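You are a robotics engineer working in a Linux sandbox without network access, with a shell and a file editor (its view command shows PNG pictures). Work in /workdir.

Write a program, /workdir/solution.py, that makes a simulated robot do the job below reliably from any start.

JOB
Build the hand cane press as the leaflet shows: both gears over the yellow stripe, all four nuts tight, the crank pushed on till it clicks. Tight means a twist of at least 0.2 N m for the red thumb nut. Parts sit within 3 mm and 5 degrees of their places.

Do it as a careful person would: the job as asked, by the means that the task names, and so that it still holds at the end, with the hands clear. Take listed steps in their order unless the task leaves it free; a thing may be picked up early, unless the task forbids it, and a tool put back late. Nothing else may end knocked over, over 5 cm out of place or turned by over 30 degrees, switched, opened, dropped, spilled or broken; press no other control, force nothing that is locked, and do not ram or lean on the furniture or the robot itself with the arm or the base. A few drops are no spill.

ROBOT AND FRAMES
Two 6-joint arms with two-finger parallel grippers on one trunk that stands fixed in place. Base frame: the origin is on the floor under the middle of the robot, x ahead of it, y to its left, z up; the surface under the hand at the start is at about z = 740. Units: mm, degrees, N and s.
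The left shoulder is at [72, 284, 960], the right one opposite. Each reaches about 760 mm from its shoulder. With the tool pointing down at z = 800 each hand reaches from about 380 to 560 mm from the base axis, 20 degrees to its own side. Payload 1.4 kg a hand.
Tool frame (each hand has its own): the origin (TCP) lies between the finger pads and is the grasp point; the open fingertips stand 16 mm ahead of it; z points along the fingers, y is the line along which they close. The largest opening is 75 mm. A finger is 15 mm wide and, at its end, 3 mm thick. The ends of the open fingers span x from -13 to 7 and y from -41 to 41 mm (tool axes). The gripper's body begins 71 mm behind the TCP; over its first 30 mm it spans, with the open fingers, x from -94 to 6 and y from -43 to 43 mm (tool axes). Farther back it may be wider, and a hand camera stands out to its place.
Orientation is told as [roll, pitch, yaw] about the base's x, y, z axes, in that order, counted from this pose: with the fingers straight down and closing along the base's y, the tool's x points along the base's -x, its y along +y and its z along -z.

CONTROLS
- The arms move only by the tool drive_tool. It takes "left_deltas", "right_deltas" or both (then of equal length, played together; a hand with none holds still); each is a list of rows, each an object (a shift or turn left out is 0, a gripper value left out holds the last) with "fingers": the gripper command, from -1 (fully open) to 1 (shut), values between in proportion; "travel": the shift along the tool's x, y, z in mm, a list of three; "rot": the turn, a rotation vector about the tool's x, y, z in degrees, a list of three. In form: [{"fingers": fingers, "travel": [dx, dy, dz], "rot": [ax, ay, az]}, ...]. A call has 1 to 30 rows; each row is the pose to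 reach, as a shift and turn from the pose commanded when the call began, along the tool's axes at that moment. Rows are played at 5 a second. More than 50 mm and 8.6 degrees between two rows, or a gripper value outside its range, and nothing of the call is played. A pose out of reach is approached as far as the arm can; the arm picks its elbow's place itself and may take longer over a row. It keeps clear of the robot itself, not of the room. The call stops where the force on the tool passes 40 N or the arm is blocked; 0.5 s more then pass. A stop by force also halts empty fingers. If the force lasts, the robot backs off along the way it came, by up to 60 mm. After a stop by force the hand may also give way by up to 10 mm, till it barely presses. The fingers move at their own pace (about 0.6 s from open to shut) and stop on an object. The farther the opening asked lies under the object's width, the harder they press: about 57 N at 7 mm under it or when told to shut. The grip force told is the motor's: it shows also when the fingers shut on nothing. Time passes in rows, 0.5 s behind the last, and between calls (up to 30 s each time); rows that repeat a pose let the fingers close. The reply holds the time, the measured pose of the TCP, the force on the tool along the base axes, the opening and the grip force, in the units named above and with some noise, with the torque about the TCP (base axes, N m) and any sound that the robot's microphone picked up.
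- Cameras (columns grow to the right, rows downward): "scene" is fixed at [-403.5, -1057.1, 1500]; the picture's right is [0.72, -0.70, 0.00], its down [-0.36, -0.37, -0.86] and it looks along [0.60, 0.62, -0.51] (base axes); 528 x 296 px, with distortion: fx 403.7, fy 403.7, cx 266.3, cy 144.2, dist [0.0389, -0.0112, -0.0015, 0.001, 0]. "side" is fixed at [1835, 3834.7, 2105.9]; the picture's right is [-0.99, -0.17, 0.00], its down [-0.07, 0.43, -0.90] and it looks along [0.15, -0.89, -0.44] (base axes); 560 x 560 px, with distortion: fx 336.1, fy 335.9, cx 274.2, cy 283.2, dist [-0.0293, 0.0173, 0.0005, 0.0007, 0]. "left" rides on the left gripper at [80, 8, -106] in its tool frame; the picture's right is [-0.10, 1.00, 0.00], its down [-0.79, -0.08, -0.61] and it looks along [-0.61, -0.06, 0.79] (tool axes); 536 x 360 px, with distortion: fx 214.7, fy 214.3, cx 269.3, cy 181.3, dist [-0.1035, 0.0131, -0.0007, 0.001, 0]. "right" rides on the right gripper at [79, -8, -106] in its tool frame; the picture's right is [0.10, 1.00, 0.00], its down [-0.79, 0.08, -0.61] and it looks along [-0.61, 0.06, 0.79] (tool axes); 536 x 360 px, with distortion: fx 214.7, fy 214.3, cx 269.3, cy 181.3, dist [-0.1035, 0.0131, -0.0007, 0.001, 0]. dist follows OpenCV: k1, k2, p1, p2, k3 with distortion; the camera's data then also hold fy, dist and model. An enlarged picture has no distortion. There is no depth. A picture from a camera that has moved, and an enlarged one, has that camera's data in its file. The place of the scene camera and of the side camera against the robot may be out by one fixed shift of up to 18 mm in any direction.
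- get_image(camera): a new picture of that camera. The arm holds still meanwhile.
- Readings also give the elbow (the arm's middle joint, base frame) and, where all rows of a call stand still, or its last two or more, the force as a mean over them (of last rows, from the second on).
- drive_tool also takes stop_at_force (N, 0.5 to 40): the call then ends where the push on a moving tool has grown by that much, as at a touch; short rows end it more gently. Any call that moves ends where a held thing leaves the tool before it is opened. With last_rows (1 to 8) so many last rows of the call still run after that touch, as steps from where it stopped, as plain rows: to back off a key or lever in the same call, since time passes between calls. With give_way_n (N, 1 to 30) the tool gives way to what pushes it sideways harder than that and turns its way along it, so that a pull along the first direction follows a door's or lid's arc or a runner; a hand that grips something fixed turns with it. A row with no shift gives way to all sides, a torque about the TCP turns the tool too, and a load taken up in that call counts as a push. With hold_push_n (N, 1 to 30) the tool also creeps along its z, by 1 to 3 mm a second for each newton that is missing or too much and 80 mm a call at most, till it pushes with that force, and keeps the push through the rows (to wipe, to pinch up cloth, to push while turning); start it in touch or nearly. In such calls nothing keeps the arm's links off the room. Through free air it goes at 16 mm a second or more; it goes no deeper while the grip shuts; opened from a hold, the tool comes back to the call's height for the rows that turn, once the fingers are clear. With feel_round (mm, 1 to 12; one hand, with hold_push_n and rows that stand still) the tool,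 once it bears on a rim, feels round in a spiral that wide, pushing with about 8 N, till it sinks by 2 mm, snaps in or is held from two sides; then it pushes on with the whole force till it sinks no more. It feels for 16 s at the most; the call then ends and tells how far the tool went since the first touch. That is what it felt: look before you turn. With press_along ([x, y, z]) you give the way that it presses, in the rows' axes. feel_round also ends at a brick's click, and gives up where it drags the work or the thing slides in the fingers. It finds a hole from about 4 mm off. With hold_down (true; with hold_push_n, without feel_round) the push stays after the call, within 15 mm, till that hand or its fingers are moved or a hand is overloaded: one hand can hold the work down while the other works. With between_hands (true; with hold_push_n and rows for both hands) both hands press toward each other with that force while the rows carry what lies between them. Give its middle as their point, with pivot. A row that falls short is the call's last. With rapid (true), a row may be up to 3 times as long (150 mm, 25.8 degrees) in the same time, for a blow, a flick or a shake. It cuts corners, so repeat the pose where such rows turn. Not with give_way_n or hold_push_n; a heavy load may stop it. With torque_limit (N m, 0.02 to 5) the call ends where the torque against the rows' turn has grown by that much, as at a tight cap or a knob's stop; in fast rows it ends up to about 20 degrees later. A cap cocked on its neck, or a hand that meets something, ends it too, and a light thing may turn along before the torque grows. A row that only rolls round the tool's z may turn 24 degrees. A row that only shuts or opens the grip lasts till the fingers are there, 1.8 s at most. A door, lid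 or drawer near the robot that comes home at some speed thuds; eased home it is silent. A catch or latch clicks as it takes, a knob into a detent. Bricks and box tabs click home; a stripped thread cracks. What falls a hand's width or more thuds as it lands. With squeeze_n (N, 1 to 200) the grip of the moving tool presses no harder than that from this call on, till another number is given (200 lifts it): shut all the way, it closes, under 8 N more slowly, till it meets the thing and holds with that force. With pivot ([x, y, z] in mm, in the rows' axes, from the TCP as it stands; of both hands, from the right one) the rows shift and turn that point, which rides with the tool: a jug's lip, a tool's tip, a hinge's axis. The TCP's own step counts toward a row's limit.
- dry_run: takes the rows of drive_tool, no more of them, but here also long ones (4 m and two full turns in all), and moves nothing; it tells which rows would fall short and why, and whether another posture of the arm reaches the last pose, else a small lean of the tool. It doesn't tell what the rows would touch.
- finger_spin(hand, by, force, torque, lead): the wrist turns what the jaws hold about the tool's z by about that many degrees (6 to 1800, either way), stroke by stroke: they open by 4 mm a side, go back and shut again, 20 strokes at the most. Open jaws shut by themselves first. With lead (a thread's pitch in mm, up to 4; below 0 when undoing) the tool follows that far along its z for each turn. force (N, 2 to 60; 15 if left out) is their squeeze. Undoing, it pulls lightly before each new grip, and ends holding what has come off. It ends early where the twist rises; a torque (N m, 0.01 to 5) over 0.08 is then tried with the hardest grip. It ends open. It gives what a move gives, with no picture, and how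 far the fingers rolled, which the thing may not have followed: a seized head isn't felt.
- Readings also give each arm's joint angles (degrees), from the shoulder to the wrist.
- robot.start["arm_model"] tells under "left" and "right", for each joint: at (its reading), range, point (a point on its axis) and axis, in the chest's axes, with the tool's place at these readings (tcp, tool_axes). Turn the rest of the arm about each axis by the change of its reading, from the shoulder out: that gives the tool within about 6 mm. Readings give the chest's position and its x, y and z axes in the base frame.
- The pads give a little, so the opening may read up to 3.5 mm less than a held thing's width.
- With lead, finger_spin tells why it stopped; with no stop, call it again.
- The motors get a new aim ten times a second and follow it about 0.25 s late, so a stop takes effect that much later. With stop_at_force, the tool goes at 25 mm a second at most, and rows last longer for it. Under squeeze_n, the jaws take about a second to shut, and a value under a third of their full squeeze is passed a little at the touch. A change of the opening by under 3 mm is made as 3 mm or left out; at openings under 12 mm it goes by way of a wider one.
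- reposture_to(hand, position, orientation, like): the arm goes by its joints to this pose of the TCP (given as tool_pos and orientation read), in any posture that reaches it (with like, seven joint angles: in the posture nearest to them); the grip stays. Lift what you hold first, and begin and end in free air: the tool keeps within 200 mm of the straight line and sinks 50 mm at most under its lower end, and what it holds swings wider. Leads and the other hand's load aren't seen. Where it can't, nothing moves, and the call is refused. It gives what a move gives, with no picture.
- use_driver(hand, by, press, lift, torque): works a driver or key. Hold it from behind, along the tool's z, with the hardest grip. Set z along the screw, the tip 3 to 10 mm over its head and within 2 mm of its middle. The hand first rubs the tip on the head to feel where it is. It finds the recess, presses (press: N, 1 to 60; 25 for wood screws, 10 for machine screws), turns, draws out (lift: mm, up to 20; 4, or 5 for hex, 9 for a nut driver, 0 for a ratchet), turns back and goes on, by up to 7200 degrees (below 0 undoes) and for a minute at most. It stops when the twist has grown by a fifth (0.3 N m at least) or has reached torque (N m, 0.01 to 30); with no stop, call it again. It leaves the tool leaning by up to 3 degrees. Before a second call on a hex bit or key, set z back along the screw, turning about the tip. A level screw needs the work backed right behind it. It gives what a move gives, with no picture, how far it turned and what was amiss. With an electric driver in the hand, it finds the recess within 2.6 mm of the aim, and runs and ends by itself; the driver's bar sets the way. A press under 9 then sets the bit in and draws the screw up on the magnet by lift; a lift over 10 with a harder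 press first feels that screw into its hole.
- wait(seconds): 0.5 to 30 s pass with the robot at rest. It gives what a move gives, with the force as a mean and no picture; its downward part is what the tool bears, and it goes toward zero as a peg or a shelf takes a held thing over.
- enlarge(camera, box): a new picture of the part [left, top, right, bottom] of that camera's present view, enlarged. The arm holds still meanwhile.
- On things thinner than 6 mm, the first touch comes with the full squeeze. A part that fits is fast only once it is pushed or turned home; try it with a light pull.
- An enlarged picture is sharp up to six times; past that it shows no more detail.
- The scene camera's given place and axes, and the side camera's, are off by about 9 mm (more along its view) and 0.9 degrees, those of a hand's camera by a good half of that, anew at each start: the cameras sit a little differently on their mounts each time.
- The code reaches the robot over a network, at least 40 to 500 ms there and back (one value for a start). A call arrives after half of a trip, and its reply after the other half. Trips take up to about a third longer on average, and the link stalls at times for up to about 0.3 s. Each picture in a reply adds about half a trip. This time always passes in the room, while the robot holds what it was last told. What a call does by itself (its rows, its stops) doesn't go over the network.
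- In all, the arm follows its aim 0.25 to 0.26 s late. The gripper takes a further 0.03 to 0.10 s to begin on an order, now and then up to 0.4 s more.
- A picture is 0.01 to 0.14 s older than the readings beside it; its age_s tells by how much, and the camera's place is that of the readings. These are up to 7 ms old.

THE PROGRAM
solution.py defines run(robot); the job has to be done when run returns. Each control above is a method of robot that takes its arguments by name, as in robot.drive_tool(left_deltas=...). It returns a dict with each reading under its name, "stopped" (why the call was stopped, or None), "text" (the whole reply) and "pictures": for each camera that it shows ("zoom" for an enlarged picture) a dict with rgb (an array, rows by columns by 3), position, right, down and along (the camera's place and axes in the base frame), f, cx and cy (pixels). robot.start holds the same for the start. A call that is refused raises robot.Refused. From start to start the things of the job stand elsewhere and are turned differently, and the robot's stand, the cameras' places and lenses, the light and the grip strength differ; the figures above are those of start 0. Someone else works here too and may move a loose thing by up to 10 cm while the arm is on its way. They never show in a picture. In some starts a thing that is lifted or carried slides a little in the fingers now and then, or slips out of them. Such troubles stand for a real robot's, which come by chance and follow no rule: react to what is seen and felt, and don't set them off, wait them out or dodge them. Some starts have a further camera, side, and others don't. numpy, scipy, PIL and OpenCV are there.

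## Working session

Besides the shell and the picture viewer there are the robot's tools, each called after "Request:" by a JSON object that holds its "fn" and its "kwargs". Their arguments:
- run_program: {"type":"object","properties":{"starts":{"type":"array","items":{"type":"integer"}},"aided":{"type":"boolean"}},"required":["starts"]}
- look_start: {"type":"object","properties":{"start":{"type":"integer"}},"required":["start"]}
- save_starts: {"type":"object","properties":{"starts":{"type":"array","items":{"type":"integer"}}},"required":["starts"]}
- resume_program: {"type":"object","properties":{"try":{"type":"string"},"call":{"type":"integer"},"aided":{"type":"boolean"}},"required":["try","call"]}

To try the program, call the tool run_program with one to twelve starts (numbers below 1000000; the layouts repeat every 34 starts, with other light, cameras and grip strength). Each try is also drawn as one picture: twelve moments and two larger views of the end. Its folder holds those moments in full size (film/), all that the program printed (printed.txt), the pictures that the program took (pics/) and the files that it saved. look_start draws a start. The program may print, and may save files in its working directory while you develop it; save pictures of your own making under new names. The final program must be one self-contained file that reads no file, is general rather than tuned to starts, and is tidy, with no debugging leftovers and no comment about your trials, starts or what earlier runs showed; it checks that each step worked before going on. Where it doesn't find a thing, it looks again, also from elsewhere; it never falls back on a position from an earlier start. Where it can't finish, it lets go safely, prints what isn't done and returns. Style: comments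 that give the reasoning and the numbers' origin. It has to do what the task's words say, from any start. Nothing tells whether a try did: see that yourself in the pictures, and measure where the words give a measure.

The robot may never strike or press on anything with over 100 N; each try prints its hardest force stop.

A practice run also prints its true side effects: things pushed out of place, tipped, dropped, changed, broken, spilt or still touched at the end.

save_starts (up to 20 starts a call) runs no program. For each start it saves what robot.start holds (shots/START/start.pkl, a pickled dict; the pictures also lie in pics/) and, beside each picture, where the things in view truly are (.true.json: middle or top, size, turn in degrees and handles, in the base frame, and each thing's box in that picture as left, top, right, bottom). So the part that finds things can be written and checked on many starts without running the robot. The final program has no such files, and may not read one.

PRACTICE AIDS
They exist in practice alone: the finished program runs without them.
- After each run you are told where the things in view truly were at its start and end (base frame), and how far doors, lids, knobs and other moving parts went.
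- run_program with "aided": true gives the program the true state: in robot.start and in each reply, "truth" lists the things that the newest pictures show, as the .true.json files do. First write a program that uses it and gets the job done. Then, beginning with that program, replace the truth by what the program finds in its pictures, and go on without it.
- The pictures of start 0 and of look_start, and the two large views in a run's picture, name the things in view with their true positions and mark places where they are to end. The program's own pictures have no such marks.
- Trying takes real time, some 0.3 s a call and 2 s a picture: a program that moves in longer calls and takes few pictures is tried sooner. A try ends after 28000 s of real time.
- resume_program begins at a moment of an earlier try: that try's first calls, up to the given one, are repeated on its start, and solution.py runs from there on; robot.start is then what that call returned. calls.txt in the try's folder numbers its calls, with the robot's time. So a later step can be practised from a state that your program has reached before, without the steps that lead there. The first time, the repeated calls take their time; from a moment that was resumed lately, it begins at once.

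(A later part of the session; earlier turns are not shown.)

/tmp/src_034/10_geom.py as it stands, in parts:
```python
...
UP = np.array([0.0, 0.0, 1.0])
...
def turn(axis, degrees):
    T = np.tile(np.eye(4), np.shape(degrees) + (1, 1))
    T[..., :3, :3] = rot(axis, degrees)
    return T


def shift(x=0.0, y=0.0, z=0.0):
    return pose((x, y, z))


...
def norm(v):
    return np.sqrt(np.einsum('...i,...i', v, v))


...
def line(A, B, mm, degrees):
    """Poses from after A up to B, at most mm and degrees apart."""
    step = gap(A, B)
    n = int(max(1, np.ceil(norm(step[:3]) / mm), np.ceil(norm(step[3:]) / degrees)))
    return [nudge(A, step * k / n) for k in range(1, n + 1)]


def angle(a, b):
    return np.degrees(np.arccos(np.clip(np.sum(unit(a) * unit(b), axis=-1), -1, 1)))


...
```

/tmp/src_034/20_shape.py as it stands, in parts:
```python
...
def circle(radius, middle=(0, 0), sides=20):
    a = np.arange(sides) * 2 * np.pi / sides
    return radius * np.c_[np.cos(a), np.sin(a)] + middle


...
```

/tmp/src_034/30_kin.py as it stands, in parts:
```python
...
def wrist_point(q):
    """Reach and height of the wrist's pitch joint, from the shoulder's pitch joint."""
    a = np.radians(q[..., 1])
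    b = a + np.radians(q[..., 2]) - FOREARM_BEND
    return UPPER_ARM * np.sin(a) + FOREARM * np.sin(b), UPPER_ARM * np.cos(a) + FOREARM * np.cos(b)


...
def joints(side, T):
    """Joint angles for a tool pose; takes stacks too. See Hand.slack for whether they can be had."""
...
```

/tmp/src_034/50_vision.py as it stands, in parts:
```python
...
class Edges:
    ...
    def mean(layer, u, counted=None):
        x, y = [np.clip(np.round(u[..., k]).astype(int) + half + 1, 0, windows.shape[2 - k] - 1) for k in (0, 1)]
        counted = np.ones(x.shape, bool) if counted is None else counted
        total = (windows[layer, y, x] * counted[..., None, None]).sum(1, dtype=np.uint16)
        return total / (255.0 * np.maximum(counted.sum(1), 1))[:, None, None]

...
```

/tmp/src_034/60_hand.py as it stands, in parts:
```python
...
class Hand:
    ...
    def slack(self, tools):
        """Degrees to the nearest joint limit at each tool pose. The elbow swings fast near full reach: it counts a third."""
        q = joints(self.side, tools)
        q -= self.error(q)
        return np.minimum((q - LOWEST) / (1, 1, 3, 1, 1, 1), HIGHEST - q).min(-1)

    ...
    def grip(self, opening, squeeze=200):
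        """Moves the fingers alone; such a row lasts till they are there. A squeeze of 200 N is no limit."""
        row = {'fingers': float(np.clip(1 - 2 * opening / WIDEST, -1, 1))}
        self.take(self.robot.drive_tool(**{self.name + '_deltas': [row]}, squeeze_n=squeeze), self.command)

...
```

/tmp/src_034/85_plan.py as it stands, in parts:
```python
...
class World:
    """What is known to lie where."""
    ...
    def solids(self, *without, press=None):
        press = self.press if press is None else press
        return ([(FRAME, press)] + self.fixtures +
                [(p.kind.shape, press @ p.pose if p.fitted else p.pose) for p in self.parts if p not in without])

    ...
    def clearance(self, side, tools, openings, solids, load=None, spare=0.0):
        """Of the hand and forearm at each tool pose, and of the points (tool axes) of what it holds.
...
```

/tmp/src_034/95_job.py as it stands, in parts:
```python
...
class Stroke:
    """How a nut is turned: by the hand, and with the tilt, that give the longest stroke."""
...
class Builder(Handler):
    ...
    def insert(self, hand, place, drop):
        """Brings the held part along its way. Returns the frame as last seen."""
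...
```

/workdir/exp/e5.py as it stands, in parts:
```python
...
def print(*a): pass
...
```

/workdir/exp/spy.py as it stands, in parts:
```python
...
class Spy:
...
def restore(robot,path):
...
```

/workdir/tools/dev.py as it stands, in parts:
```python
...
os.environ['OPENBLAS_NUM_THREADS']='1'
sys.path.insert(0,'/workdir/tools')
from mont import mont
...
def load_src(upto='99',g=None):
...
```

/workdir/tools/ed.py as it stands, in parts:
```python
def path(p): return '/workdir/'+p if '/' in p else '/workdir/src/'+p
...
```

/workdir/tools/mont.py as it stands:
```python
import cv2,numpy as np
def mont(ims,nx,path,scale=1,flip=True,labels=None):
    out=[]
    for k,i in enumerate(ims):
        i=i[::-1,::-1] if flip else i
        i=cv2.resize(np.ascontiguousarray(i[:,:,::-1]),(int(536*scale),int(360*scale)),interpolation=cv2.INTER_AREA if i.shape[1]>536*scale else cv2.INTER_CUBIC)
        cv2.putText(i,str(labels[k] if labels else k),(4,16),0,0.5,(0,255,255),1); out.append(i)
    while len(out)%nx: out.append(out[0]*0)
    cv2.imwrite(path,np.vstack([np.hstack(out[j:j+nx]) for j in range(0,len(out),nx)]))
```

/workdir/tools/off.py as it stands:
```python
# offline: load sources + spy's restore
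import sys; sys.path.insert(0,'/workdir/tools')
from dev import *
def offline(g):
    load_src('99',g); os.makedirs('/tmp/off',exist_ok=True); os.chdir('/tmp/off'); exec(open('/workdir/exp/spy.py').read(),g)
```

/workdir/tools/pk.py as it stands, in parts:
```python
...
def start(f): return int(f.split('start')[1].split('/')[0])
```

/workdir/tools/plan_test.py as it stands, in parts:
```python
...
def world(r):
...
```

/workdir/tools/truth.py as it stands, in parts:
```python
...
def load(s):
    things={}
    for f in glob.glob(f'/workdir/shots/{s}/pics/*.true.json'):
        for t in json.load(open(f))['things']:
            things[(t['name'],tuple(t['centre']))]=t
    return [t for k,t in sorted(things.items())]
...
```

```bash
cd /workdir && cat > /tmp/sat2.py <<'EOF'
import pickle,sys,numpy as np
np.set_printoptions(precision=1,suppress=True,linewidth=200)
rows=pickle.load(open('/tmp/sat.pkl','rb'))
for run,lo,hi in (('034_start66',320,345),('034_start58',412,424),('034_start65',600,614),('034_start64',333,342)):
    print(run)
    for r in rows:
        if r[0]==run and lo<=r[1]<=hi: print(r[1],r[2],r[3],'q',r[4],'lag',r[5]-r[4],'F',r[7],'M',r[8].round(2).tolist())
EOF
python3 /tmp/sat2.py | cut -c1-200; sed -n 28,68p src/90_bench.py
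```

```text
034_start66
320 -1 let_go q [36.7 43.  54.4 59.9 14.3 35. ] lag [ 0.1 -0.1  0.5 -0.3  0.  -0. ] F [2.5 2.2 2.1] M [0.01, 0.05, 0.04]
321 -1 let_go q [36.7 43.  54.5 60.  14.2 35.1] lag [ 0.1 -0.1  0.4 -0.3  0.1 -0. ] F [2.2 2.6 1.3] M [-0.04, 0.02, 0.0]
322 -1 put_in q [36.7 45.  44.6 68.4 13.6 35.5] lag [ 0.1  1.6 -2.1  1.5 -0.1  0.4] F [-6.5 -6.2 -2.8] M [-0.01, -0.07, 0.0]
323 -1 screw_down q [ 28.1  53.8  29.7  73.9 -30.  -74.9] lag [-0.2  0.4 -0.3 12.6 -0.4 -0.3] F [-14.4  -4.5  -9. ] M [0.61, -1.36, -0.1]
324 -1 screw_down q [ 27.7  55.2  28.2  74.4 -32.4 -81. ] lag [-0.3 -0.2  0.3 13.1 -0.5 -0.3] F [ 4.9  5.9 -1.5] M [0.59, -1.21, -0.06]
327 -1 screw_down q [41.7 47.9 40.4 75.2 35.  70.8] lag [ 0.3  0.8 -1.3  0.8  0.7  0.2] F [-10.  -11.6  -6.1] M [0.12, 0.0, 0.05]
328 -1 screw_down q [42.1 56.7 21.2 79.2 36.6 80.4] lag [ 0.2  3.9 -5.   8.3  0.5  0.3] F [ 0.3 -1.7 -0.8] M [0.41, -0.33, 0.12]
331 -1 screw_down q [ 27.2  57.7  20.5  74.  -32.5 -76.5] lag [-0.1  0.6  0.7 13.5 -0.2 -0.4] F [-9.5 -0.5 -5.1] M [0.67, -1.44, -0.09]
332 -1 screw_down q [ 27.   61.9  20.6  71.9 -32.9 -81.7] lag [-0.1  1.2 -4.6 15.6 -0.2 -0.2] F [-19.5  -7.  -11.5] M [0.61, -1.25, -0.11]
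335 -1 screw_down q [ 26.8  62.2  27.3  68.9 -33.  -81.5] lag [ 0.1  1.7 -3.3  1.8 -0.  -0.1] F [-11.4  -6.   -2.4] M [-0.01, 0.0, -0.03]
336 -1 screw_down q [ 27.1  57.8  29.5  74.2 -32.9 -81.4] lag [ 0.4 -1.4 -0.1 11.8  0.3  0.1] F [-10.8  -3.6  -8.7] M [0.65, -1.35, 0.03]
339 -1 grip_nut q [ 27.4  59.3  27.5  72.  -32.6 -81.4] lag [ 0.1 -1.4 -0.3 14.2 -0.1  0.1] F [-7.4 -0.5 -8. ] M [0.78, -1.45, -0.02]
340 -1 grip_nut q [ 27.5  57.9  27.6  72.3 -32.8 -81.1] lag [ 0.  -0.6 -0.5 15.2  0.  -0.1] F [-10.3  -2.  -10.8] M [0.78, -1.52, -0.01]
341 -1 grip_nut q [ 27.5  57.1  27.1  72.3 -32.7 -81. ] lag [-0.   0.2  0.  15.2  0.  -0.2] F [-13.8  -4.7  -9.3] M [0.83, -1.62, 0.03]
342 -1 grip_nut q [ 27.5  56.9  27.6  72.  -32.7 -81.1] lag [-0.   0.4 -0.5 15.5  0.  -0.1] F [-23.3  -9.4 -12.7] M [0.81, -1.67, 0.0]
345 -1 grip_nut q [ 27.7  59.1  30.   68.6 -32.4 -81. ] lag [ 0.  -0.1 -1.5  0.8 -0.   0. ] F [-7.7 -3.6 -3.7] M [0.08, -0.09, 0.03]
034_start58
412 -1 let_go q [40.3 40.8 61.7 46.7 11.  18.1] lag [-0.1 -0.3 -0.1  0.1  0.  -0.1] F [ 0.5 -0.6 -1.7] M [0.02, -0.05, -0.01]
413 -1 let_go q [40.2 40.8 61.7 46.7 11.  18.1] lag [-0.1 -0.3 -0.1  0.1  0.1  0. ] F [ 0.1 -0.4 -0.2] M [0.03, 0.0, 0.03]
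414 -1 put_in q [40.4 41.1 53.8 54.2 11.7 18.9] lag [ 0.3  1.4 -1.4  1.   0.4  0.5] F [-9.  -7.6 -4.7] M [0.09, -0.06, 0.04]
415 -1 screw_down q [-21.3  -8.8  92.   77.1  -0.6  -1.6] lag [-0.2 -0.3  0.4  0.4 -0.2 -0.1] F [-0.1  0.2  1.1] M [-0.12, -0.08, 0.0]
416 1 screw_down q [-41.2  51.7  32.5  83.8 -32.4 -73.7] lag [-0.1  0.   1.  -0.3 -0.6 -0.2] F [ 6.9 -7.   2.3] M [0.03, 0.11, -0.14]
419 1 screw_down q [-30.1  53.9  25.4  76.5  25.7  78.9] lag [ 0.4  2.7 -1.7 11.   0.5  0.8] F [-13.9   6.7  -4.1] M [-0.63, -1.09, 0.0]
421 1 view_frame q [-36.1   1.3  92.6  63.2  -7.8 -11.1] lag [-0.  -0.8  1.8 -0.8 -0.1 -0.4] F [ 1.5 -0.3  2.3] M [-0.01, 0.04, -0.08]
423 1 view_frame q [-13.3  -2.9 100.9  61.7  14.   48.4] lag [ 0.2 -0.8  0.4 -0.   0.4  0.7] F [ 4.6 -1.9  3.9] M [0.05, 0.06, 0.07]
034_start65
600 -1 caught q [40.  44.2 56.5 49.1  4.8 10.4] lag [-0.   0.  -0.3  0.3  0.1  0.5] F [-6.4 -4.3 -2.1] M [0.04, -0.19, 0.08]
601 -1 let_go q [40.  44.2 56.5 49.2  4.7 10.3] lag [-0.1 -0.2  0.2 -0.1 -0.  -0.1] F [-2.3 -1.2 -2.2] M [0.03, -0.12, -0.01]
602 -1 let_go q [40.  44.2 56.4 49.2  4.7 10.3] lag [-0.1 -0.2  0.2 -0.1 -0.  -0. ] F [-2.5 -1.3 -2. ] M [0.02, -0.05, 0.0]
603 -1 put_in q [40.3 45.9 46.6 57.7  5.4 11.3] lag [ 0.2  0.6 -0.1  0.   0.4  0.4] F [-6.6 -6.5 -2.2] M [0.05, -0.06, 0.07]
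604 -1 screw_down q [-22.1  -8.3  92.3  78.3  -0.6   1.2] lag [-0.5 -0.2  0.6  0.2 -0.4 -0.1] F [4.7 0.3 6.6] M [-0.07, 0.0, -0.14]
605 1 screw_down q [-37.6  48.9  37.6  81.3 -26.9 -82.8] lag [-0.2  0.5 -0.7  3.1 -0.5 -0.1] F [-0.3  0.1 -0.8] M [-0.22, -0.15, -0.04]
608 1 screw_down q [-29.6  50.   34.8  76.9  22.3  78.7] lag [ 0.1  2.1 -3.2 10.6  0.5  0.4] F [-14.    5.8  -8.5] M [-0.49, -0.97, 0.05]
611 1 screw_down q [-37.9  49.9  35.3  80.7 -27.4 -82.9] lag [-0.1  1.  -1.5  5.6 -0.3 -0.5] F [-9.   9.8 -7.6] M [-0.46, -0.46, -0.08]
612 1 screw_down q [-37.7  49.   38.9  81.5 -27.2 -82.9] lag [-0.  -0.3  0.1  1.   0.   0.1] F [ 3.1 -2.2  1.4] M [-0.03, -0.08, 0.01]
613 1 screw_down q [-37.8  48.1  40.3  81.5 -27.  -82.7] lag [ 0.1  0.5 -1.3  1.5 -0.1 -0.2] F [ 3.  -2.   1.1] M [-0.07, -0.04, 0.06]
614 1 screw_down q [-37.7  47.8  45.7  77.6 -27.1 -82.9] lag [-0.  -1.1  0.4 -0.3 -0.6 -0.1] F [ 9.6 -9.4  3.8] M [0.05, 0.07, 0.02]
034_start64
333 -1 screw_down q [-19.8  -8.5  91.9  75.2   0.6   0.3] lag [-0.2 -0.4  0.5  0.5 -0.6 -0.1] F [ 1.5 -0.4  2.9] M [-0.06, -0.03, 0.03]
334 1 screw_down q [-41.5  49.6  37.7  81.4 -35.8 -72.9] lag [-0.3  1.1 -1.   0.5 -0.8 -0.8] F [-9.8 10.2 -4.7] M [-0.12, 0.05, -0.11]
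337 1 screw_down q [-26.9  55.8  25.4  82.2  32.2  82.5] lag [ 0.2 -0.   1.5  5.3  0.5  0. ] F [-14.8   3.8  -7. ] M [-0.27, -0.73, 0.11]
340 1 screw_down q [-41.8  51.7  34.   83.4 -36.4 -73.6] lag [-0.2  1.  -1.   0.7 -0.8 -0.3] F [-10.3  10.6  -4.8] M [-0.08, -0.04, -0.01]
341 1 screw_down q [-41.7  50.1  39.1  79.8 -36.5 -73.2] lag [-0.   0.5 -0.9  0.5 -0.1 -0.2] F [-4.   3.7 -1.7] M [0.0, 0.0, -0.04]
342 1 screw_down q [-41.8  49.5  45.1  74.7 -36.6 -73.5] lag [ 0.  -1.   0.2 -0.2 -0.1  0. ] F [ 4.2 -4.1  1.3] M [0.05, 0.03, -0.01]
    def __init__(self, robot):
        self.robot, self.hands = robot, {side: Hand(robot, name) for name, side in SIDES.items()}
        self.hands[1].mate, self.hands[-1].mate = self.hands[-1], self.hands[1]
        self.world = World(self.hands)
        self.stands, self.sightings = [], []      # where the frame has stood; (hand, readings, stand, frame in the camera)

    # -- getting about -------------------------------------------------------
    def travel(self, hand, q, opening=None):
        """To posture q, over the lowest arch that is clear; the other hand gets out of the way first."""
        other = hand.mate
        if np.abs(other.q - folded(other.side, 20)).max() > 6:
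            self.arch(other, folded(other.side, 20))
        return self.arch(hand, q, opening) or self.arch(hand, q, opening)

    def arch(self, hand, q, opening=None):
        start, world, best = hand.q, self.world, (-np.inf, None)
        level = max(wrist_point(start)[1], wrist_point(q)[1])
        load = None if hand.part is None else apply(hand.held, hand.part.kind.shape.skin[::4])
        for height in [-np.inf, level] + [h for h in (130, 180, 230, 280, 330, 380) if h > level + 20]:
            corners = [start, raised(start, height), raised((start + q) / 2, height), raised(q, height), q]
            legs = [np.linspace(a, b, int(np.abs(b - a).max() / 2) + 2)[1:] for a, b in zip(corners, corners[1:])
                    if np.abs(b - a).max() > 0.1] or [q[None]]
            path = np.vstack(legs)
            tools = forward(hand.side, path)
            if world.ground is None:      # with the wrist 200 mm above the shoulder, the hand clears the press
                clear, spare = np.full(len(path), np.inf), min(height - 200, 0)
            else:
                # The arm trails its aim and cuts corners, so away from the ends it needs more room.
                way = np.cumsum(norm(np.diff(np.vstack([hand.tool[:3, 3], tools[:, :3, 3]]), axis=0)))
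                clear = world.clearance(hand.side, tools, max(hand.opening, opening or 0), world.solids(hand.part), load, 16)
                spare = (clear - np.minimum(0.25 * np.minimum(way, way[-1] - way) - 3, 22)).min()
            if spare > best[0] + 1:
                # Close to anything it goes by short rows, some 70 mm a second, so that a touch is a light one.
                rows = np.convolve(clear < 14, np.ones(3))[1:-1] > 0
                rows[np.cumsum([len(leg) for leg in legs]) - 1] = True
                best = (spare, [start, *path[rows]])
            if spare >= 0:
                break
        hand.bias *= 0.5      # it holds for one posture only
        return hand.play(best[1][1:-1] + [q + DEADBAND * np.sign(q - best[1][-2])], opening)
```

```bash
cd /workdir && cat > /tmp/sat3.py <<'EOF'
import pickle,sys,numpy as np,cv2
np.set_printoptions(precision=1,suppress=True,linewidth=200)
rows=pickle.load(open('/tmp/sat.pkl','rb'))
im=np.full((900,1300,3),255,np.uint8)
def P(k,a,b):
    x0=20+ (k%2)*650; y0=(k//2)*450
    return int(x0+300+a*2.6),int(y0+430-(b-60)*13)
for k in range(4):
    for b in range(60,92,5): cv2.line(im,P(k,-115,b),P(k,115,b),(220,220,220)); cv2.putText(im,str(b),P(k,-120,b),0,.4,(0,0,0))
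    for a in range(-90,91,30): cv2.line(im,P(k,a,60),P(k,a,90),(220,220,220)); cv2.putText(im,str(a),P(k,a,59),0,.4,(0,0,0))
    cv2.putText(im,['left q4','right q4','left q5','right q5'][k],P(k,-110,91),0,.5,(0,0,0))
for bad in (0,1):
  for r in rows:
    q,lag=r[4],r[5]-r[4]
    if q[3]<62 or (lag[3]>3)!=bad: continue
    for k,a in ((0 if r[2]==1 else 1,q[4]),(2 if r[2]==1 else 3,q[5])):
        cv2.circle(im,P(k,a,q[3]),3 if bad else 1,(0,0,255) if bad else (0,140,0),-1)
cv2.imwrite('/workdir/view/a.png',im)
EOF
python3 /tmp/sat3.py
```

```text
(no output)
```

View /workdir/view/a.png

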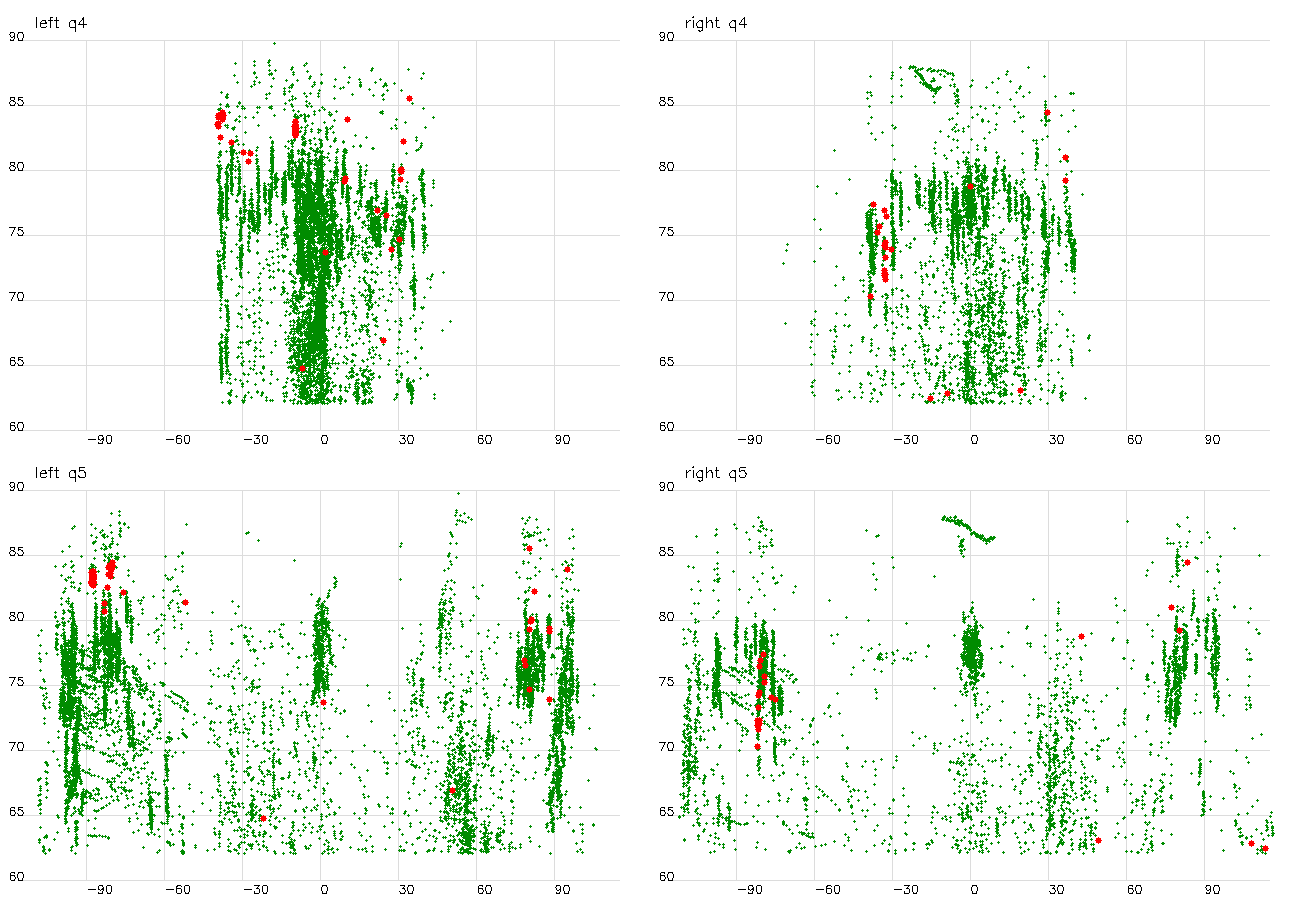

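```bash
cd /workdir && cat > /tmp/sat4.py <<'EOF'
import pickle,sys,numpy as np,cv2
np.set_printoptions(precision=1,suppress=True,linewidth=200)
rows=pickle.load(open('/tmp/sat.pkl','rb'))
im=np.full((900,1300,3),255,np.uint8)
def P(k,a,b):
    x0=40+ (k%2)*650; y0=(k//2)*450
    return int(x0+a*7),int(y0+430-(b-60)*13)
for k in range(4):
    for b in range(60,92,5): cv2.line(im,P(k,0,b),P(k,80,b),(220,220,220)); cv2.putText(im,str(b),P(k,-4,b),0,.4,(0,0,0))
    for a in range(0,81,10): cv2.line(im,P(k,a,60),P(k,a,90),(220,220,220)); cv2.putText(im,str(a),P(k,a,59),0,.4,(0,0,0))
    cv2.putText(im,['q1','q2','|q0|','pitch-30'][k],P(k,2,91),0,.5,(0,0,0))
for bad in (0,1):
  for r in rows:
    q,lag=r[4],r[5]-r[4]
    if q[3]<62 or (lag[3]>3)!=bad: continue
    for k,a in enumerate((q[1],q[2],abs(q[0]),q[1:4].sum()-120)):
        if 0<a<82: cv2.circle(im,P(k,a,q[3]),3 if bad else 1,(0,0,255) if bad else (0,140,0),-1)
cv2.imwrite('/workdir/view/a.png',im)
import collections
by=collections.defaultdict(list)
for r in rows:
    if r[5][3]-r[4][3]>3 and r[4][3]>65: by[(r[0],r[2])].append(r)
for k,v in by.items():
    r=v[len(v)//2]
    print(k,len(v),r[1],r[3],'q',r[4],'lag',r[5]-r[4],'M',r[8].round(2).tolist())
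EOF
python3 /tmp/sat4.py | cut -c1-200; grep -n "joints allow\|out of reach\|short" runs/034_start66/log.txt | head -3 | cut -c1-500; sed -n 1,5p runs/034_start66/calls.txt | cut -c1-200; sed -n 323,326p runs/034_start66/calls.txt | cut -c1-300
```

```text
('024_start17', 1) 51 1242 screw_down q [-26.4  34.9  64.7  83.4  -9.5 -87.7] lag [-6.1  8.2 -9.4  3.   0.7  0.1] M [-0.04, -0.02, -0.04]
('024_start21', 1) 1 587 take q [-54.6  52.1  19.1  81.4 -29.5 -51.7] lag [ 1.6  0.1 -5.1  6.2  1.6  4.7] M [-0.09, -0.05, -0.02]
('024_start3', 1) 1 382 start_thread q [-6.3 48.6 47.8 66.9 24.3 51.1] lag [-0.   2.  -2.   3.  -0.6  1.7] M [-0.34, 0.45, 0.09]
('026_start15', 1) 1 1464 view_frame q [22.2 -9.2 94.5 73.6  2.2  1.3] lag [-1.   1.1 -3.3  3.7 -1.5 -2.7] M [0.02, -0.08, -0.04]
('026_start7', -1) 1 803 put_down q [11.  70.7 26.7 78.7  0.2 43.1] lag [  0.1   3.2 -10.7   8.1  -0.2   0.1] M [0.04, -0.42, 0.0]
('029_start43', 1) 1 1041 screw_down q [-27.1  42.5  47.4  83.8  10.7  95.4] lag [-0.3  0.3  0.3  3.1 -0.6  0.4] M [-0.27, -0.39, 0.08]
('030_start58', 1) 16 1082 screw_down q [-28.2  49.7  37.   80.   31.1  81.2] lag [-0.1  1.2 -1.2  3.4  0.7  0.6] M [-0.09, -0.34, 0.07]
('030_start61', 1) 1 435 put_in q [-6.8 29.3 83.  73.9 27.6 88.2] lag [ 0.6 -6.2 -4.6  5.   2.6 -1. ] M [0.2, -0.19, -0.03]
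('034_start58', 1) 4 438 screw_down q [-43.2  58.3  20.9  82.5 -38.4 -81.6] lag [-0.2  0.   0.6  5.  -0.4 -0.2] M [-0.5, -0.43, -0.04]
('034_start64', 1) 1 337 screw_down q [-26.9  55.8  25.4  82.2  32.2  82.5] lag [ 0.2 -0.   1.5  5.3  0.5  0. ] M [-0.27, -0.73, 0.11]
('034_start65', 1) 3 608 screw_down q [-29.6  50.   34.8  76.9  22.3  78.7] lag [ 0.1  2.1 -3.2 10.6  0.5  0.4] M [-0.49, -0.97, 0.05]
('034_start66', -1) 20 351 grip_nut q [ 27.5  57.2  27.3  73.3 -32.6 -81.4] lag [-0.1 -0.5 -1.1 14.2 -0.2  0. ] M [0.68, -1.33, -0.03]
('034_start75', -1) 1 310 screw_down q [38.8 50.7 34.4 84.4 29.9 83.7] lag [ 0.4  1.2 -1.1  3.1  0.8  0.4] M [0.25, -0.22, 0.07]
102:  52     found short roller [593.2 296.5 778.1] up [-0. -0.  1.]
1 0.8 s reposture_to
2 1.7 s reposture_to
3 3.6 s drive_tool
4 3.9 s enlarge
5 4.2 s enlarge
323 538.7 s drive_tool
324 539.6 s drive_tool
325 539.7 s enlarge
326 540.1 s enlarge
```

View /workdir/view/a.png

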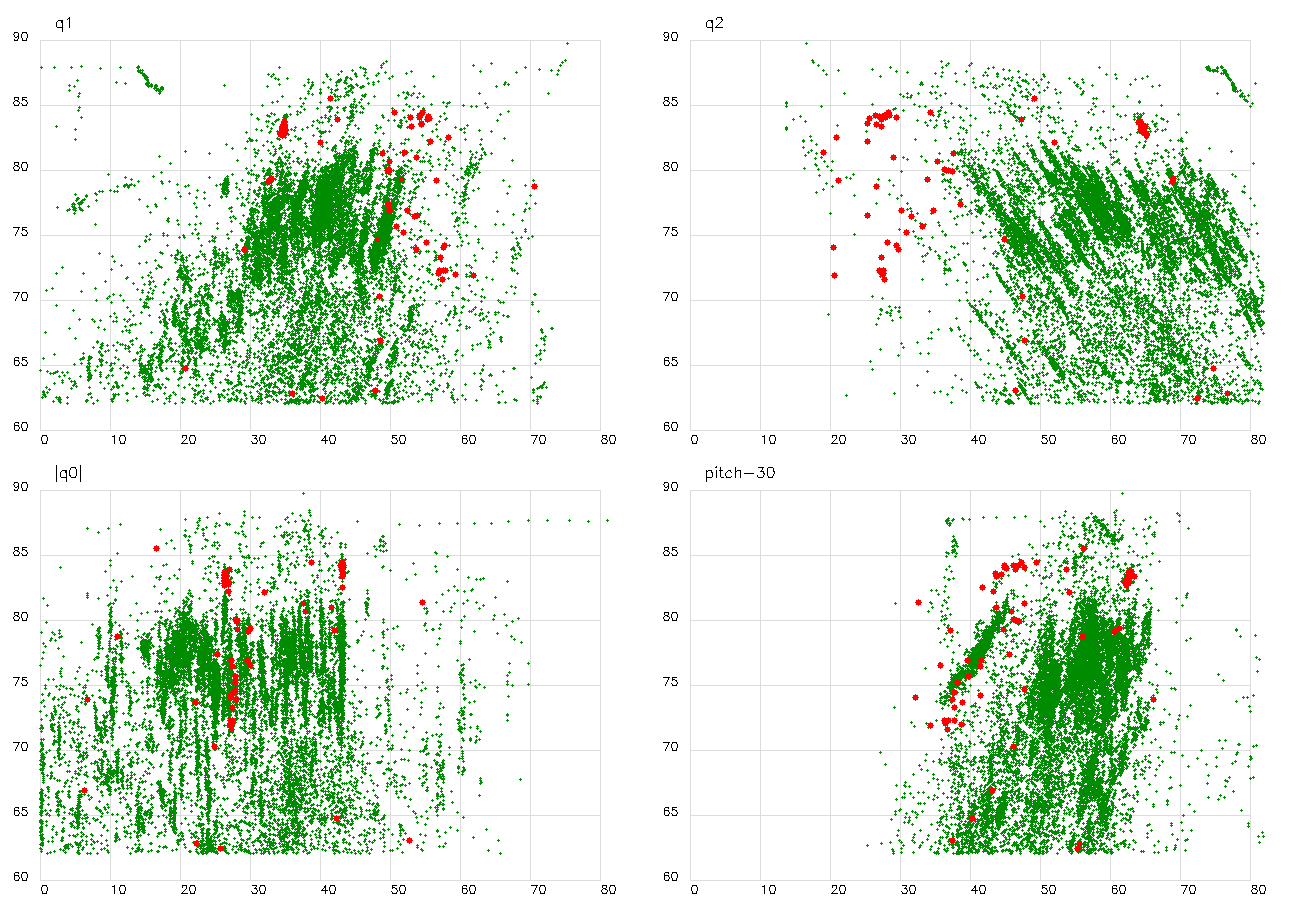

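```bash
cd /workdir && cat > /tmp/sat5.py <<'EOF'
import sys; sys.path.insert(0,'/workdir/tools')
from dev import *
load_src('30',globals())
import pickle
rows=pickle.load(open('/tmp/sat.pkl','rb'))
im=np.full((700,1300,3),255,np.uint8)
def P(k,a,b): return int(40+k*650+(a-300)*2),int(660-b*2)
for k in range(2):
    for b in range(0,330,50): cv2.line(im,P(k,300,b),P(k,580,b),(220,220,220)); cv2.putText(im,str(b),P(k,285,b),0,.4,(0,0,0))
    for a in range(300,581,50): cv2.line(im,P(k,a,0),P(k,a,320),(220,220,220)); cv2.putText(im,str(a),P(k,a,-8),0,.4,(0,0,0))
for bad in (0,1):
  for r in rows:
    q,lag=r[4],r[5]-r[4]
    if q[3]<62 or (lag[3]>3)!=bad: continue
    a,h=wrist_point(q)
    for k,x in enumerate((a,60+(a+20)*np.cos(np.radians(q[0])))):
        if 300<x<580 and h>0: cv2.circle(im,P(k,x,h),3 if bad else 1,(0,0,255) if bad else (0,140,0),-1)
cv2.imwrite('/workdir/view/a.png',im)
EOF
python3 /tmp/sat5.py; ls runs/034_start66/film runs/034_start66/pics | head -30
```

```text
runs/034_start66/film:
00_0s.png
01_60s.png
02_113s.png
03_181s.png
04_253s.png
05_393s.png
06_547s.png
07_794s.png
08_937s.png
09_1161s.png
10_1356s.png
11_1661s.png

runs/034_start66/pics:
000_left.json
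000_left.png
000_right.json
000_right.png
000_scene.json
000_scene.png
000_side.json
000_side.png
004_zoom.json
004_zoom.png
005_zoom.json
005_zoom.png
009_zoom.json
009_zoom.png
010_zoom.json
```

View /workdir/view/a.png

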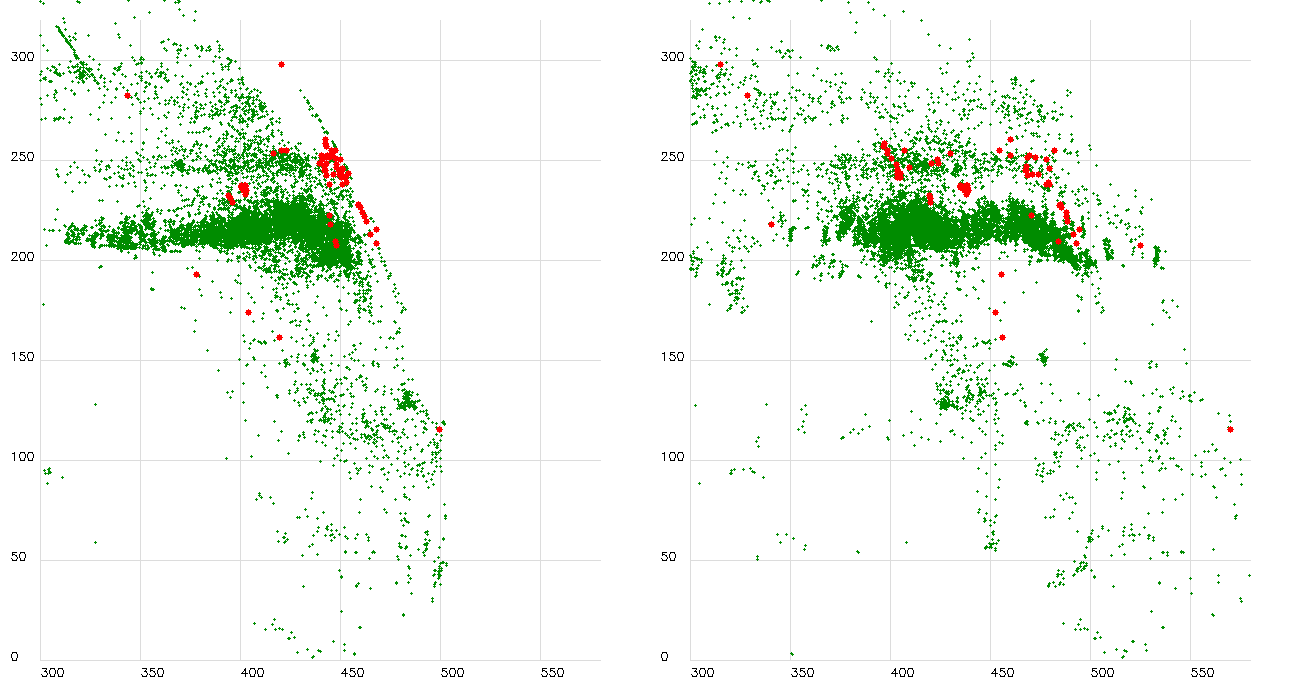

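View /workdir/runs/034_start66/film.png

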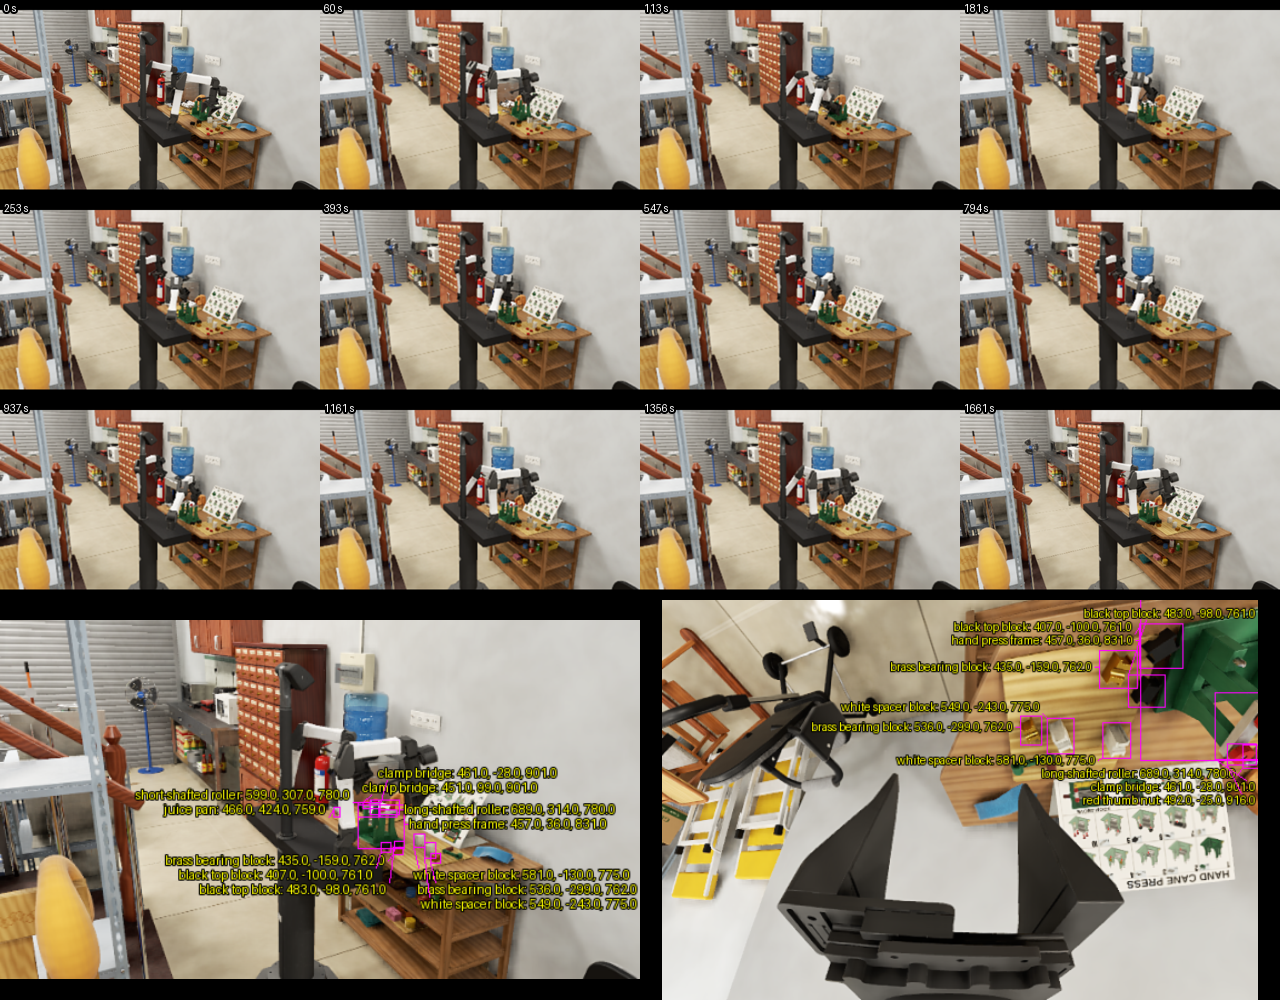

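```bash
cd /workdir && cat > /tmp/sat6.py <<'EOF'
import sys; sys.path.insert(0,'/workdir/tools')
from dev import *
load_src('30',globals())
import pickle
rows=pickle.load(open('/tmp/sat.pkl','rb'))
A=np.array([r[5] for r in rows]); L=np.array([r[5]-r[4] for r in rows]); M=np.array([norm(r[8][:2]) for r in rows]); F=np.array([norm(r[7]) for r in rows])
h=wrist_point(A)[1]
ok=np.abs(L[:,0])<2
for name,m in (('high',(h>170)&ok),('low',(h<=170)&ok)):
  print(name,'rows q3 aim, cols q2 aim: n/mean lag/max lag')
  for b in range(86,66,-3):
    s=f'{b:3d} '
    for a in (14,24,29,34,39,44,50):
        k=m&(A[:,3]>=b)&(A[:,3]<b+3)&(A[:,2]>=a)&(A[:,2]<a+(10 if a in(14,50) else 6 if a==44 else 5))
        s+=f'| {a}: {k.sum():4d} {L[k,3].mean():5.1f} {L[k,3].max():5.1f}' if k.any() else f'| {a}: '+' '*16
    print(s)
EOF
python3 /tmp/sat6.py; python3 - <<'EOF'
import pickle
s=pickle.load(open('/workdir/shots/0/start.pkl','rb')) if __import__('os').path.exists('/workdir/shots/0/start.pkl') else None
if s: print([ (j['range']) for j in s['arm_model']['right']['joints']] if 'joints' in s['arm_model']['right'] else str(s['arm_model']['right'])[:1200])
EOF
```

```text
high rows q3 aim, cols q2 aim: n/mean lag/max lag
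 86 | 14:    8   8.1  15.6| 24:   25   7.2  15.9| 29:   18   4.7  12.6| 34:   10   0.0   0.9| 39:   21   0.7   1.5| 44:   43   0.6   3.1| 50:   24   0.4   1.5
 83 | 14:    2  -0.1   1.2| 24:                 | 29:   15   1.7  11.8| 34:   23   1.4   3.5| 39:   15   0.5   1.5| 44:   50   0.5   1.8| 50:   34   0.4   1.8
 80 | 14:                 | 24:    1  -3.0  -3.0| 29:    6   0.9   1.6| 34:   17   1.0   4.5| 39:   27   0.5   1.5| 44:   98   0.1   2.1| 50:  344   0.3   2.0
 77 | 14:    1   1.7   1.7| 24:    2  -0.2  -0.1| 29:    1   0.5   0.5| 34:   34   0.6   2.6| 39:  208   0.6   3.0| 44:  254   0.3   2.2| 50: 1570   0.3   1.9
 74 | 14:                 | 24:                 | 29:    3  -0.7  -0.2| 34:    3   0.5   1.0| 39:   35   0.4   2.4| 44:  706   0.5   2.8| 50: 1130   0.3   2.0
 71 | 14:                 | 24:    2  -0.0   0.1| 29:    3   0.2   1.1| 34:   16  -0.0   2.2| 39:   30   0.5   2.0| 44:  209   0.4   3.2| 50:  580   0.1   1.5
 68 | 14:    2   1.1   1.8| 24:   16   0.1   0.8| 29:    3  -0.0   0.1| 34:    2   0.3   1.1| 39:   52  -0.0   2.3| 44:   92   0.3   3.0| 50:  258   0.0   1.8
low rows q3 aim, cols q2 aim: n/mean lag/max lag
 86 | 14:    1   8.1   8.1| 24:    3   0.8   1.5| 29:    4   0.7   1.0| 34:    1   0.2   0.2| 39:                 | 44:                 | 50:                 
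 83 | 14:                 | 24:                 | 29:                 | 34:    8   0.3   1.6| 39:    4   0.1   0.5| 44:                 | 50:                 
 80 | 14:                 | 24:                 | 29:    1   1.1   1.1| 34:    9   0.5   1.3| 39:   20   0.5   2.3| 44:    3   0.0   0.5| 50:    3  -0.1   0.4
 77 | 14:                 | 24:                 | 29:    1  -1.0  -1.0| 34:    2   0.5   0.6| 39:   49  -1.1   1.6| 44:    4  -0.5  -0.1| 50:    5   0.4   1.1
 74 | 14:                 | 24:                 | 29:    5  -1.0   1.2| 34:    9  -0.6   1.7| 39:   13  -1.4   1.7| 44:   22  -1.1   0.6| 50:   10   0.4   0.7
 71 | 14:                 | 24:                 | 29:    1   2.4   2.4| 34:   19  -1.2   0.7| 39:   10  -0.0   1.2| 44:   23   0.3   1.8| 50:   12   0.2   1.0
 68 | 14:                 | 24:                 | 29:    3   1.1   1.9| 34:    1  -1.4  -1.4| 39:    3  -1.2   0.4| 44:   22   0.2   1.4| 50:   32  -0.2   1.2
{'at': [-13.28, 2.39, 0.0, 93.89, 83.44, 89.64, -13.87], 'range': [[-148.0, 173.0], [-88.0, 118.0], [0.0, 0.0], [2.0, 175.0], [-88.0, 88.0], [2.0, 178.0], [-118.0, 118.0]], 'point': [[60.0, -300.0, -40.9], [79.5, -304.6, 0.0], [79.5, -304.6, 0.0], [90.2, -307.1, 263.8], [333.6, -364.6, 296.6], [372.4, -373.7, 222.8], [334.2, -364.5, 187.3]], 'axis': [[0.0, 0.0, 1.0], [0.2298, 0.9732, 0.0], [0.0, 0.0, 0.0], [0.2298, 0.9732, 0.0], [0.2298, 0.9732, 0.0], [-0.9732, 0.2298, -0.0049], [0.0062, 0.005, -1.0]], 'slides': [False, False, False, False, False, False, False], 'tcp': [291.0, -364.3, 56.0], 'tool_axes': [[-0.9999, -0.0103, -0.0062], [-0.0103, 0.9999, 0.0049], [0.0062, 0.005, -1.0]]}
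```

```bash
cd /workdir && cat > /tmp/span.py <<'EOF'
import sys; sys.path.insert(0,'/workdir/tools')
from off import *
offline(globals())
import glob
class R:
    start=None
TH=[5,1]
def strokes(self, side, place, grip):
    tools = self.press @ place.pose @ turn('z', -np.arange(0, 360, 5)) @ grip
    free = (self.hands[side].slack(tools) > TH[0]) & (self.hands[side].slack(shift(z=35) @ tools) > TH[1])
    if free.any():
        free[free] = self.clearance(side, shift(z=3) @ tools[free], 42, self.solids(place.part)) > 0
    q = joints(side, tools)
    free &= np.roll(free, -1) & (np.abs(np.roll(q, -1, axis=0) - q).max(1) < 20)
    return 5 * np.cumprod([np.roll(free, -k) for k in range(46)], axis=0).sum(0)
World.strokes=strokes
for f in sorted(glob.glob('/workdir/runs/03[04]*/ck/s8_3.pkl')+glob.glob('/workdir/runs/029*/ck/s8_3.pkl')):
    job=restore(Spy(R()),f); out=[]
    for th in ((5,1),(5,4),(5,5.5)):
        TH[:]=th; o=[]
        for place in job.steps[8]:
            try:
                s=Stroke(job.world,place); tilt=angle(s.grip[:3,2],-UP); o.append(f'{s.span:3d}{"LR"[s.hand.side<0]}{tilt:2.0f}')
            except Unfinished: o.append('  none')
        out.append(' '.join(o))
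    print(f.split('/')[3],job.world.press[:2,3].round(),' | '.join(out),flush=True)
EOF
timeout 560 python3 /tmp/span.py
```

```text
029_start35 [438.  32.] 145R35 155L25 175R10 200L 5 | 145R40 150L30 165R25 200L 5 | 145R40 145L25 155R20 200L 5
029_start36 [437.  91.] 145L40 200L 5 165L15 200L 0 | 140L35 165L10 160L25 200L 0 | 140L40 165L20 150L20 200L 0
029_start37 [437. 134.] 155L35 200L 5 200L 5 200L 0 | 145L30 200L 5 175L 5 200L 0 | 145L35 165L10 160L15 200L 0
029_start38 [444.  32.] 145R35 155L25 185R10 200L 5 | 145R40 150L30 160R15 200L 5 | 145R40 145L25 160R25 200L 5
029_start39 [451.  49.] 135R35 150L25 155R20 200L 5 | 135R35 150L35 155R30 200L 5 | 135R40 140L25 150R30 200L 5
029_start43 [438.  51.] 145R40 200L10 165R20 200L 0 | 135R35 165L10 155R20 200L 0 | 135R35 165L20 150R20 200L 0
029_start44 [438.  77.] 140L40 170L10 155L25 200L 0 | 135L35 160L20 155L35 200L 5 | 135L40 150L20 145L25 200L 5
029_start46 [438.   2.] 150R30 155L25 200R 5 200L 5 | 150R40 150L30 200R 5 200L 5 | 145R35 150L30 165R15 200L 5
029_start55 [433. 202.] 200L 5 200L 0 200L 0 200L 0 | 175L10 200L 0 200L 0 200L 0 | 165L15 200L 5 200L 0 200L 0
030_start34 [ 427. -241.] 200R 0 185R10 200R 0 200R 5 | 200R 0 160R15 200R 0 200R 5 | 200R 0 160R25 200R 0 200R 5
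030_start54 [436. 140.] 155L25 200L 5 200L 5 200L 0 | 150L30 200L 5 200L 5 200L 0 | 145L25 200L 5 200L 5 200L 0
030_start56 [437.  81.] 145L40 200L 5 165L20 200L 0 | 140L40 170L10 155L20 200L 0 | 135L35 160L15 155L25 200L 0
030_start57 [435.  22.] 145R30 160L15 200R 5 200L 0 | 140R30 155L25 165R10 200L 5 | 145R40 155L30 165R25 200L 5
030_start58 [436.  96.] 150L35 200L 5 200L 5 200L 0 | 145L35 200L 5 180L10 200L 0 | 145L40 200L 5 165L15 200L 0
030_start59 [441. 140.] 150L30 200L 5 200L 5 200L 0 | 145L30 200L 5 175L 5 200L 0 | 145L35 170L10 165L20 200L 0
030_start60 [434.  16.] 150R35 150L25 200R 5 200L 5 | 150R40 150L35 170R10 200L 5 | 140R30 140L25 160R15 160L10
030_start61 [434. 129.] 145L25 200L 5 200L 5 200L 0 | 145L35 155L15 165L15 200L 0 | 145L35 155L20 155L15 200L 5
030_start62 [439. 188.] 170L10 200L 5 200L 0 200L 0 | 160L20 200L 5 200L 0 200L 0 | 155L20 200L 5 200L 5 200L 0
030_start63 [443. 142.] 155L30 200L 5 200L 5 200L 0 | 150L30 200L 5 200L 5 200L 0 | 150L35 200L 5 200L 5 200L 0
034_start58 [436.  98.] 150L35 200L 5 200L 5 200L 0 | 145L35 200L 5 175L10 200L 0 | 145L35 200L 5 165L15 200L 0
034_start64 [440.  94.] 145L35 200L 5 185L10 200L 0 | 145L40 200L 5 160L15 200L 0 | 140L35 175L10 160L20 200L 0
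034_start65 [439.  -3.] 150R30 155L25 200R 5 200L 5 | 150R35 150L25 200R 5 200L 5 | 150R40 150L30 180R 5 200L 5
034_start66 [445.  28.] 150R40 160L30 200R 5 200L 5 | 145R40 150L25 175R10 200L 5 | 140R35 150L30 165R15 200L 5
034_start67 [439.  97.] 145L35 200L 5 165L10 200L 0 | 145L40 200L 5 155L15 200L 0 | 140L40 170L10 155L25 200L 0
034_start75 [435.  21.] 150R30 160L20 200R 5 200L 5 | 145R30 150L20 200R 5 200L 5 | 145R35 150L25 170R10 200L 5
```

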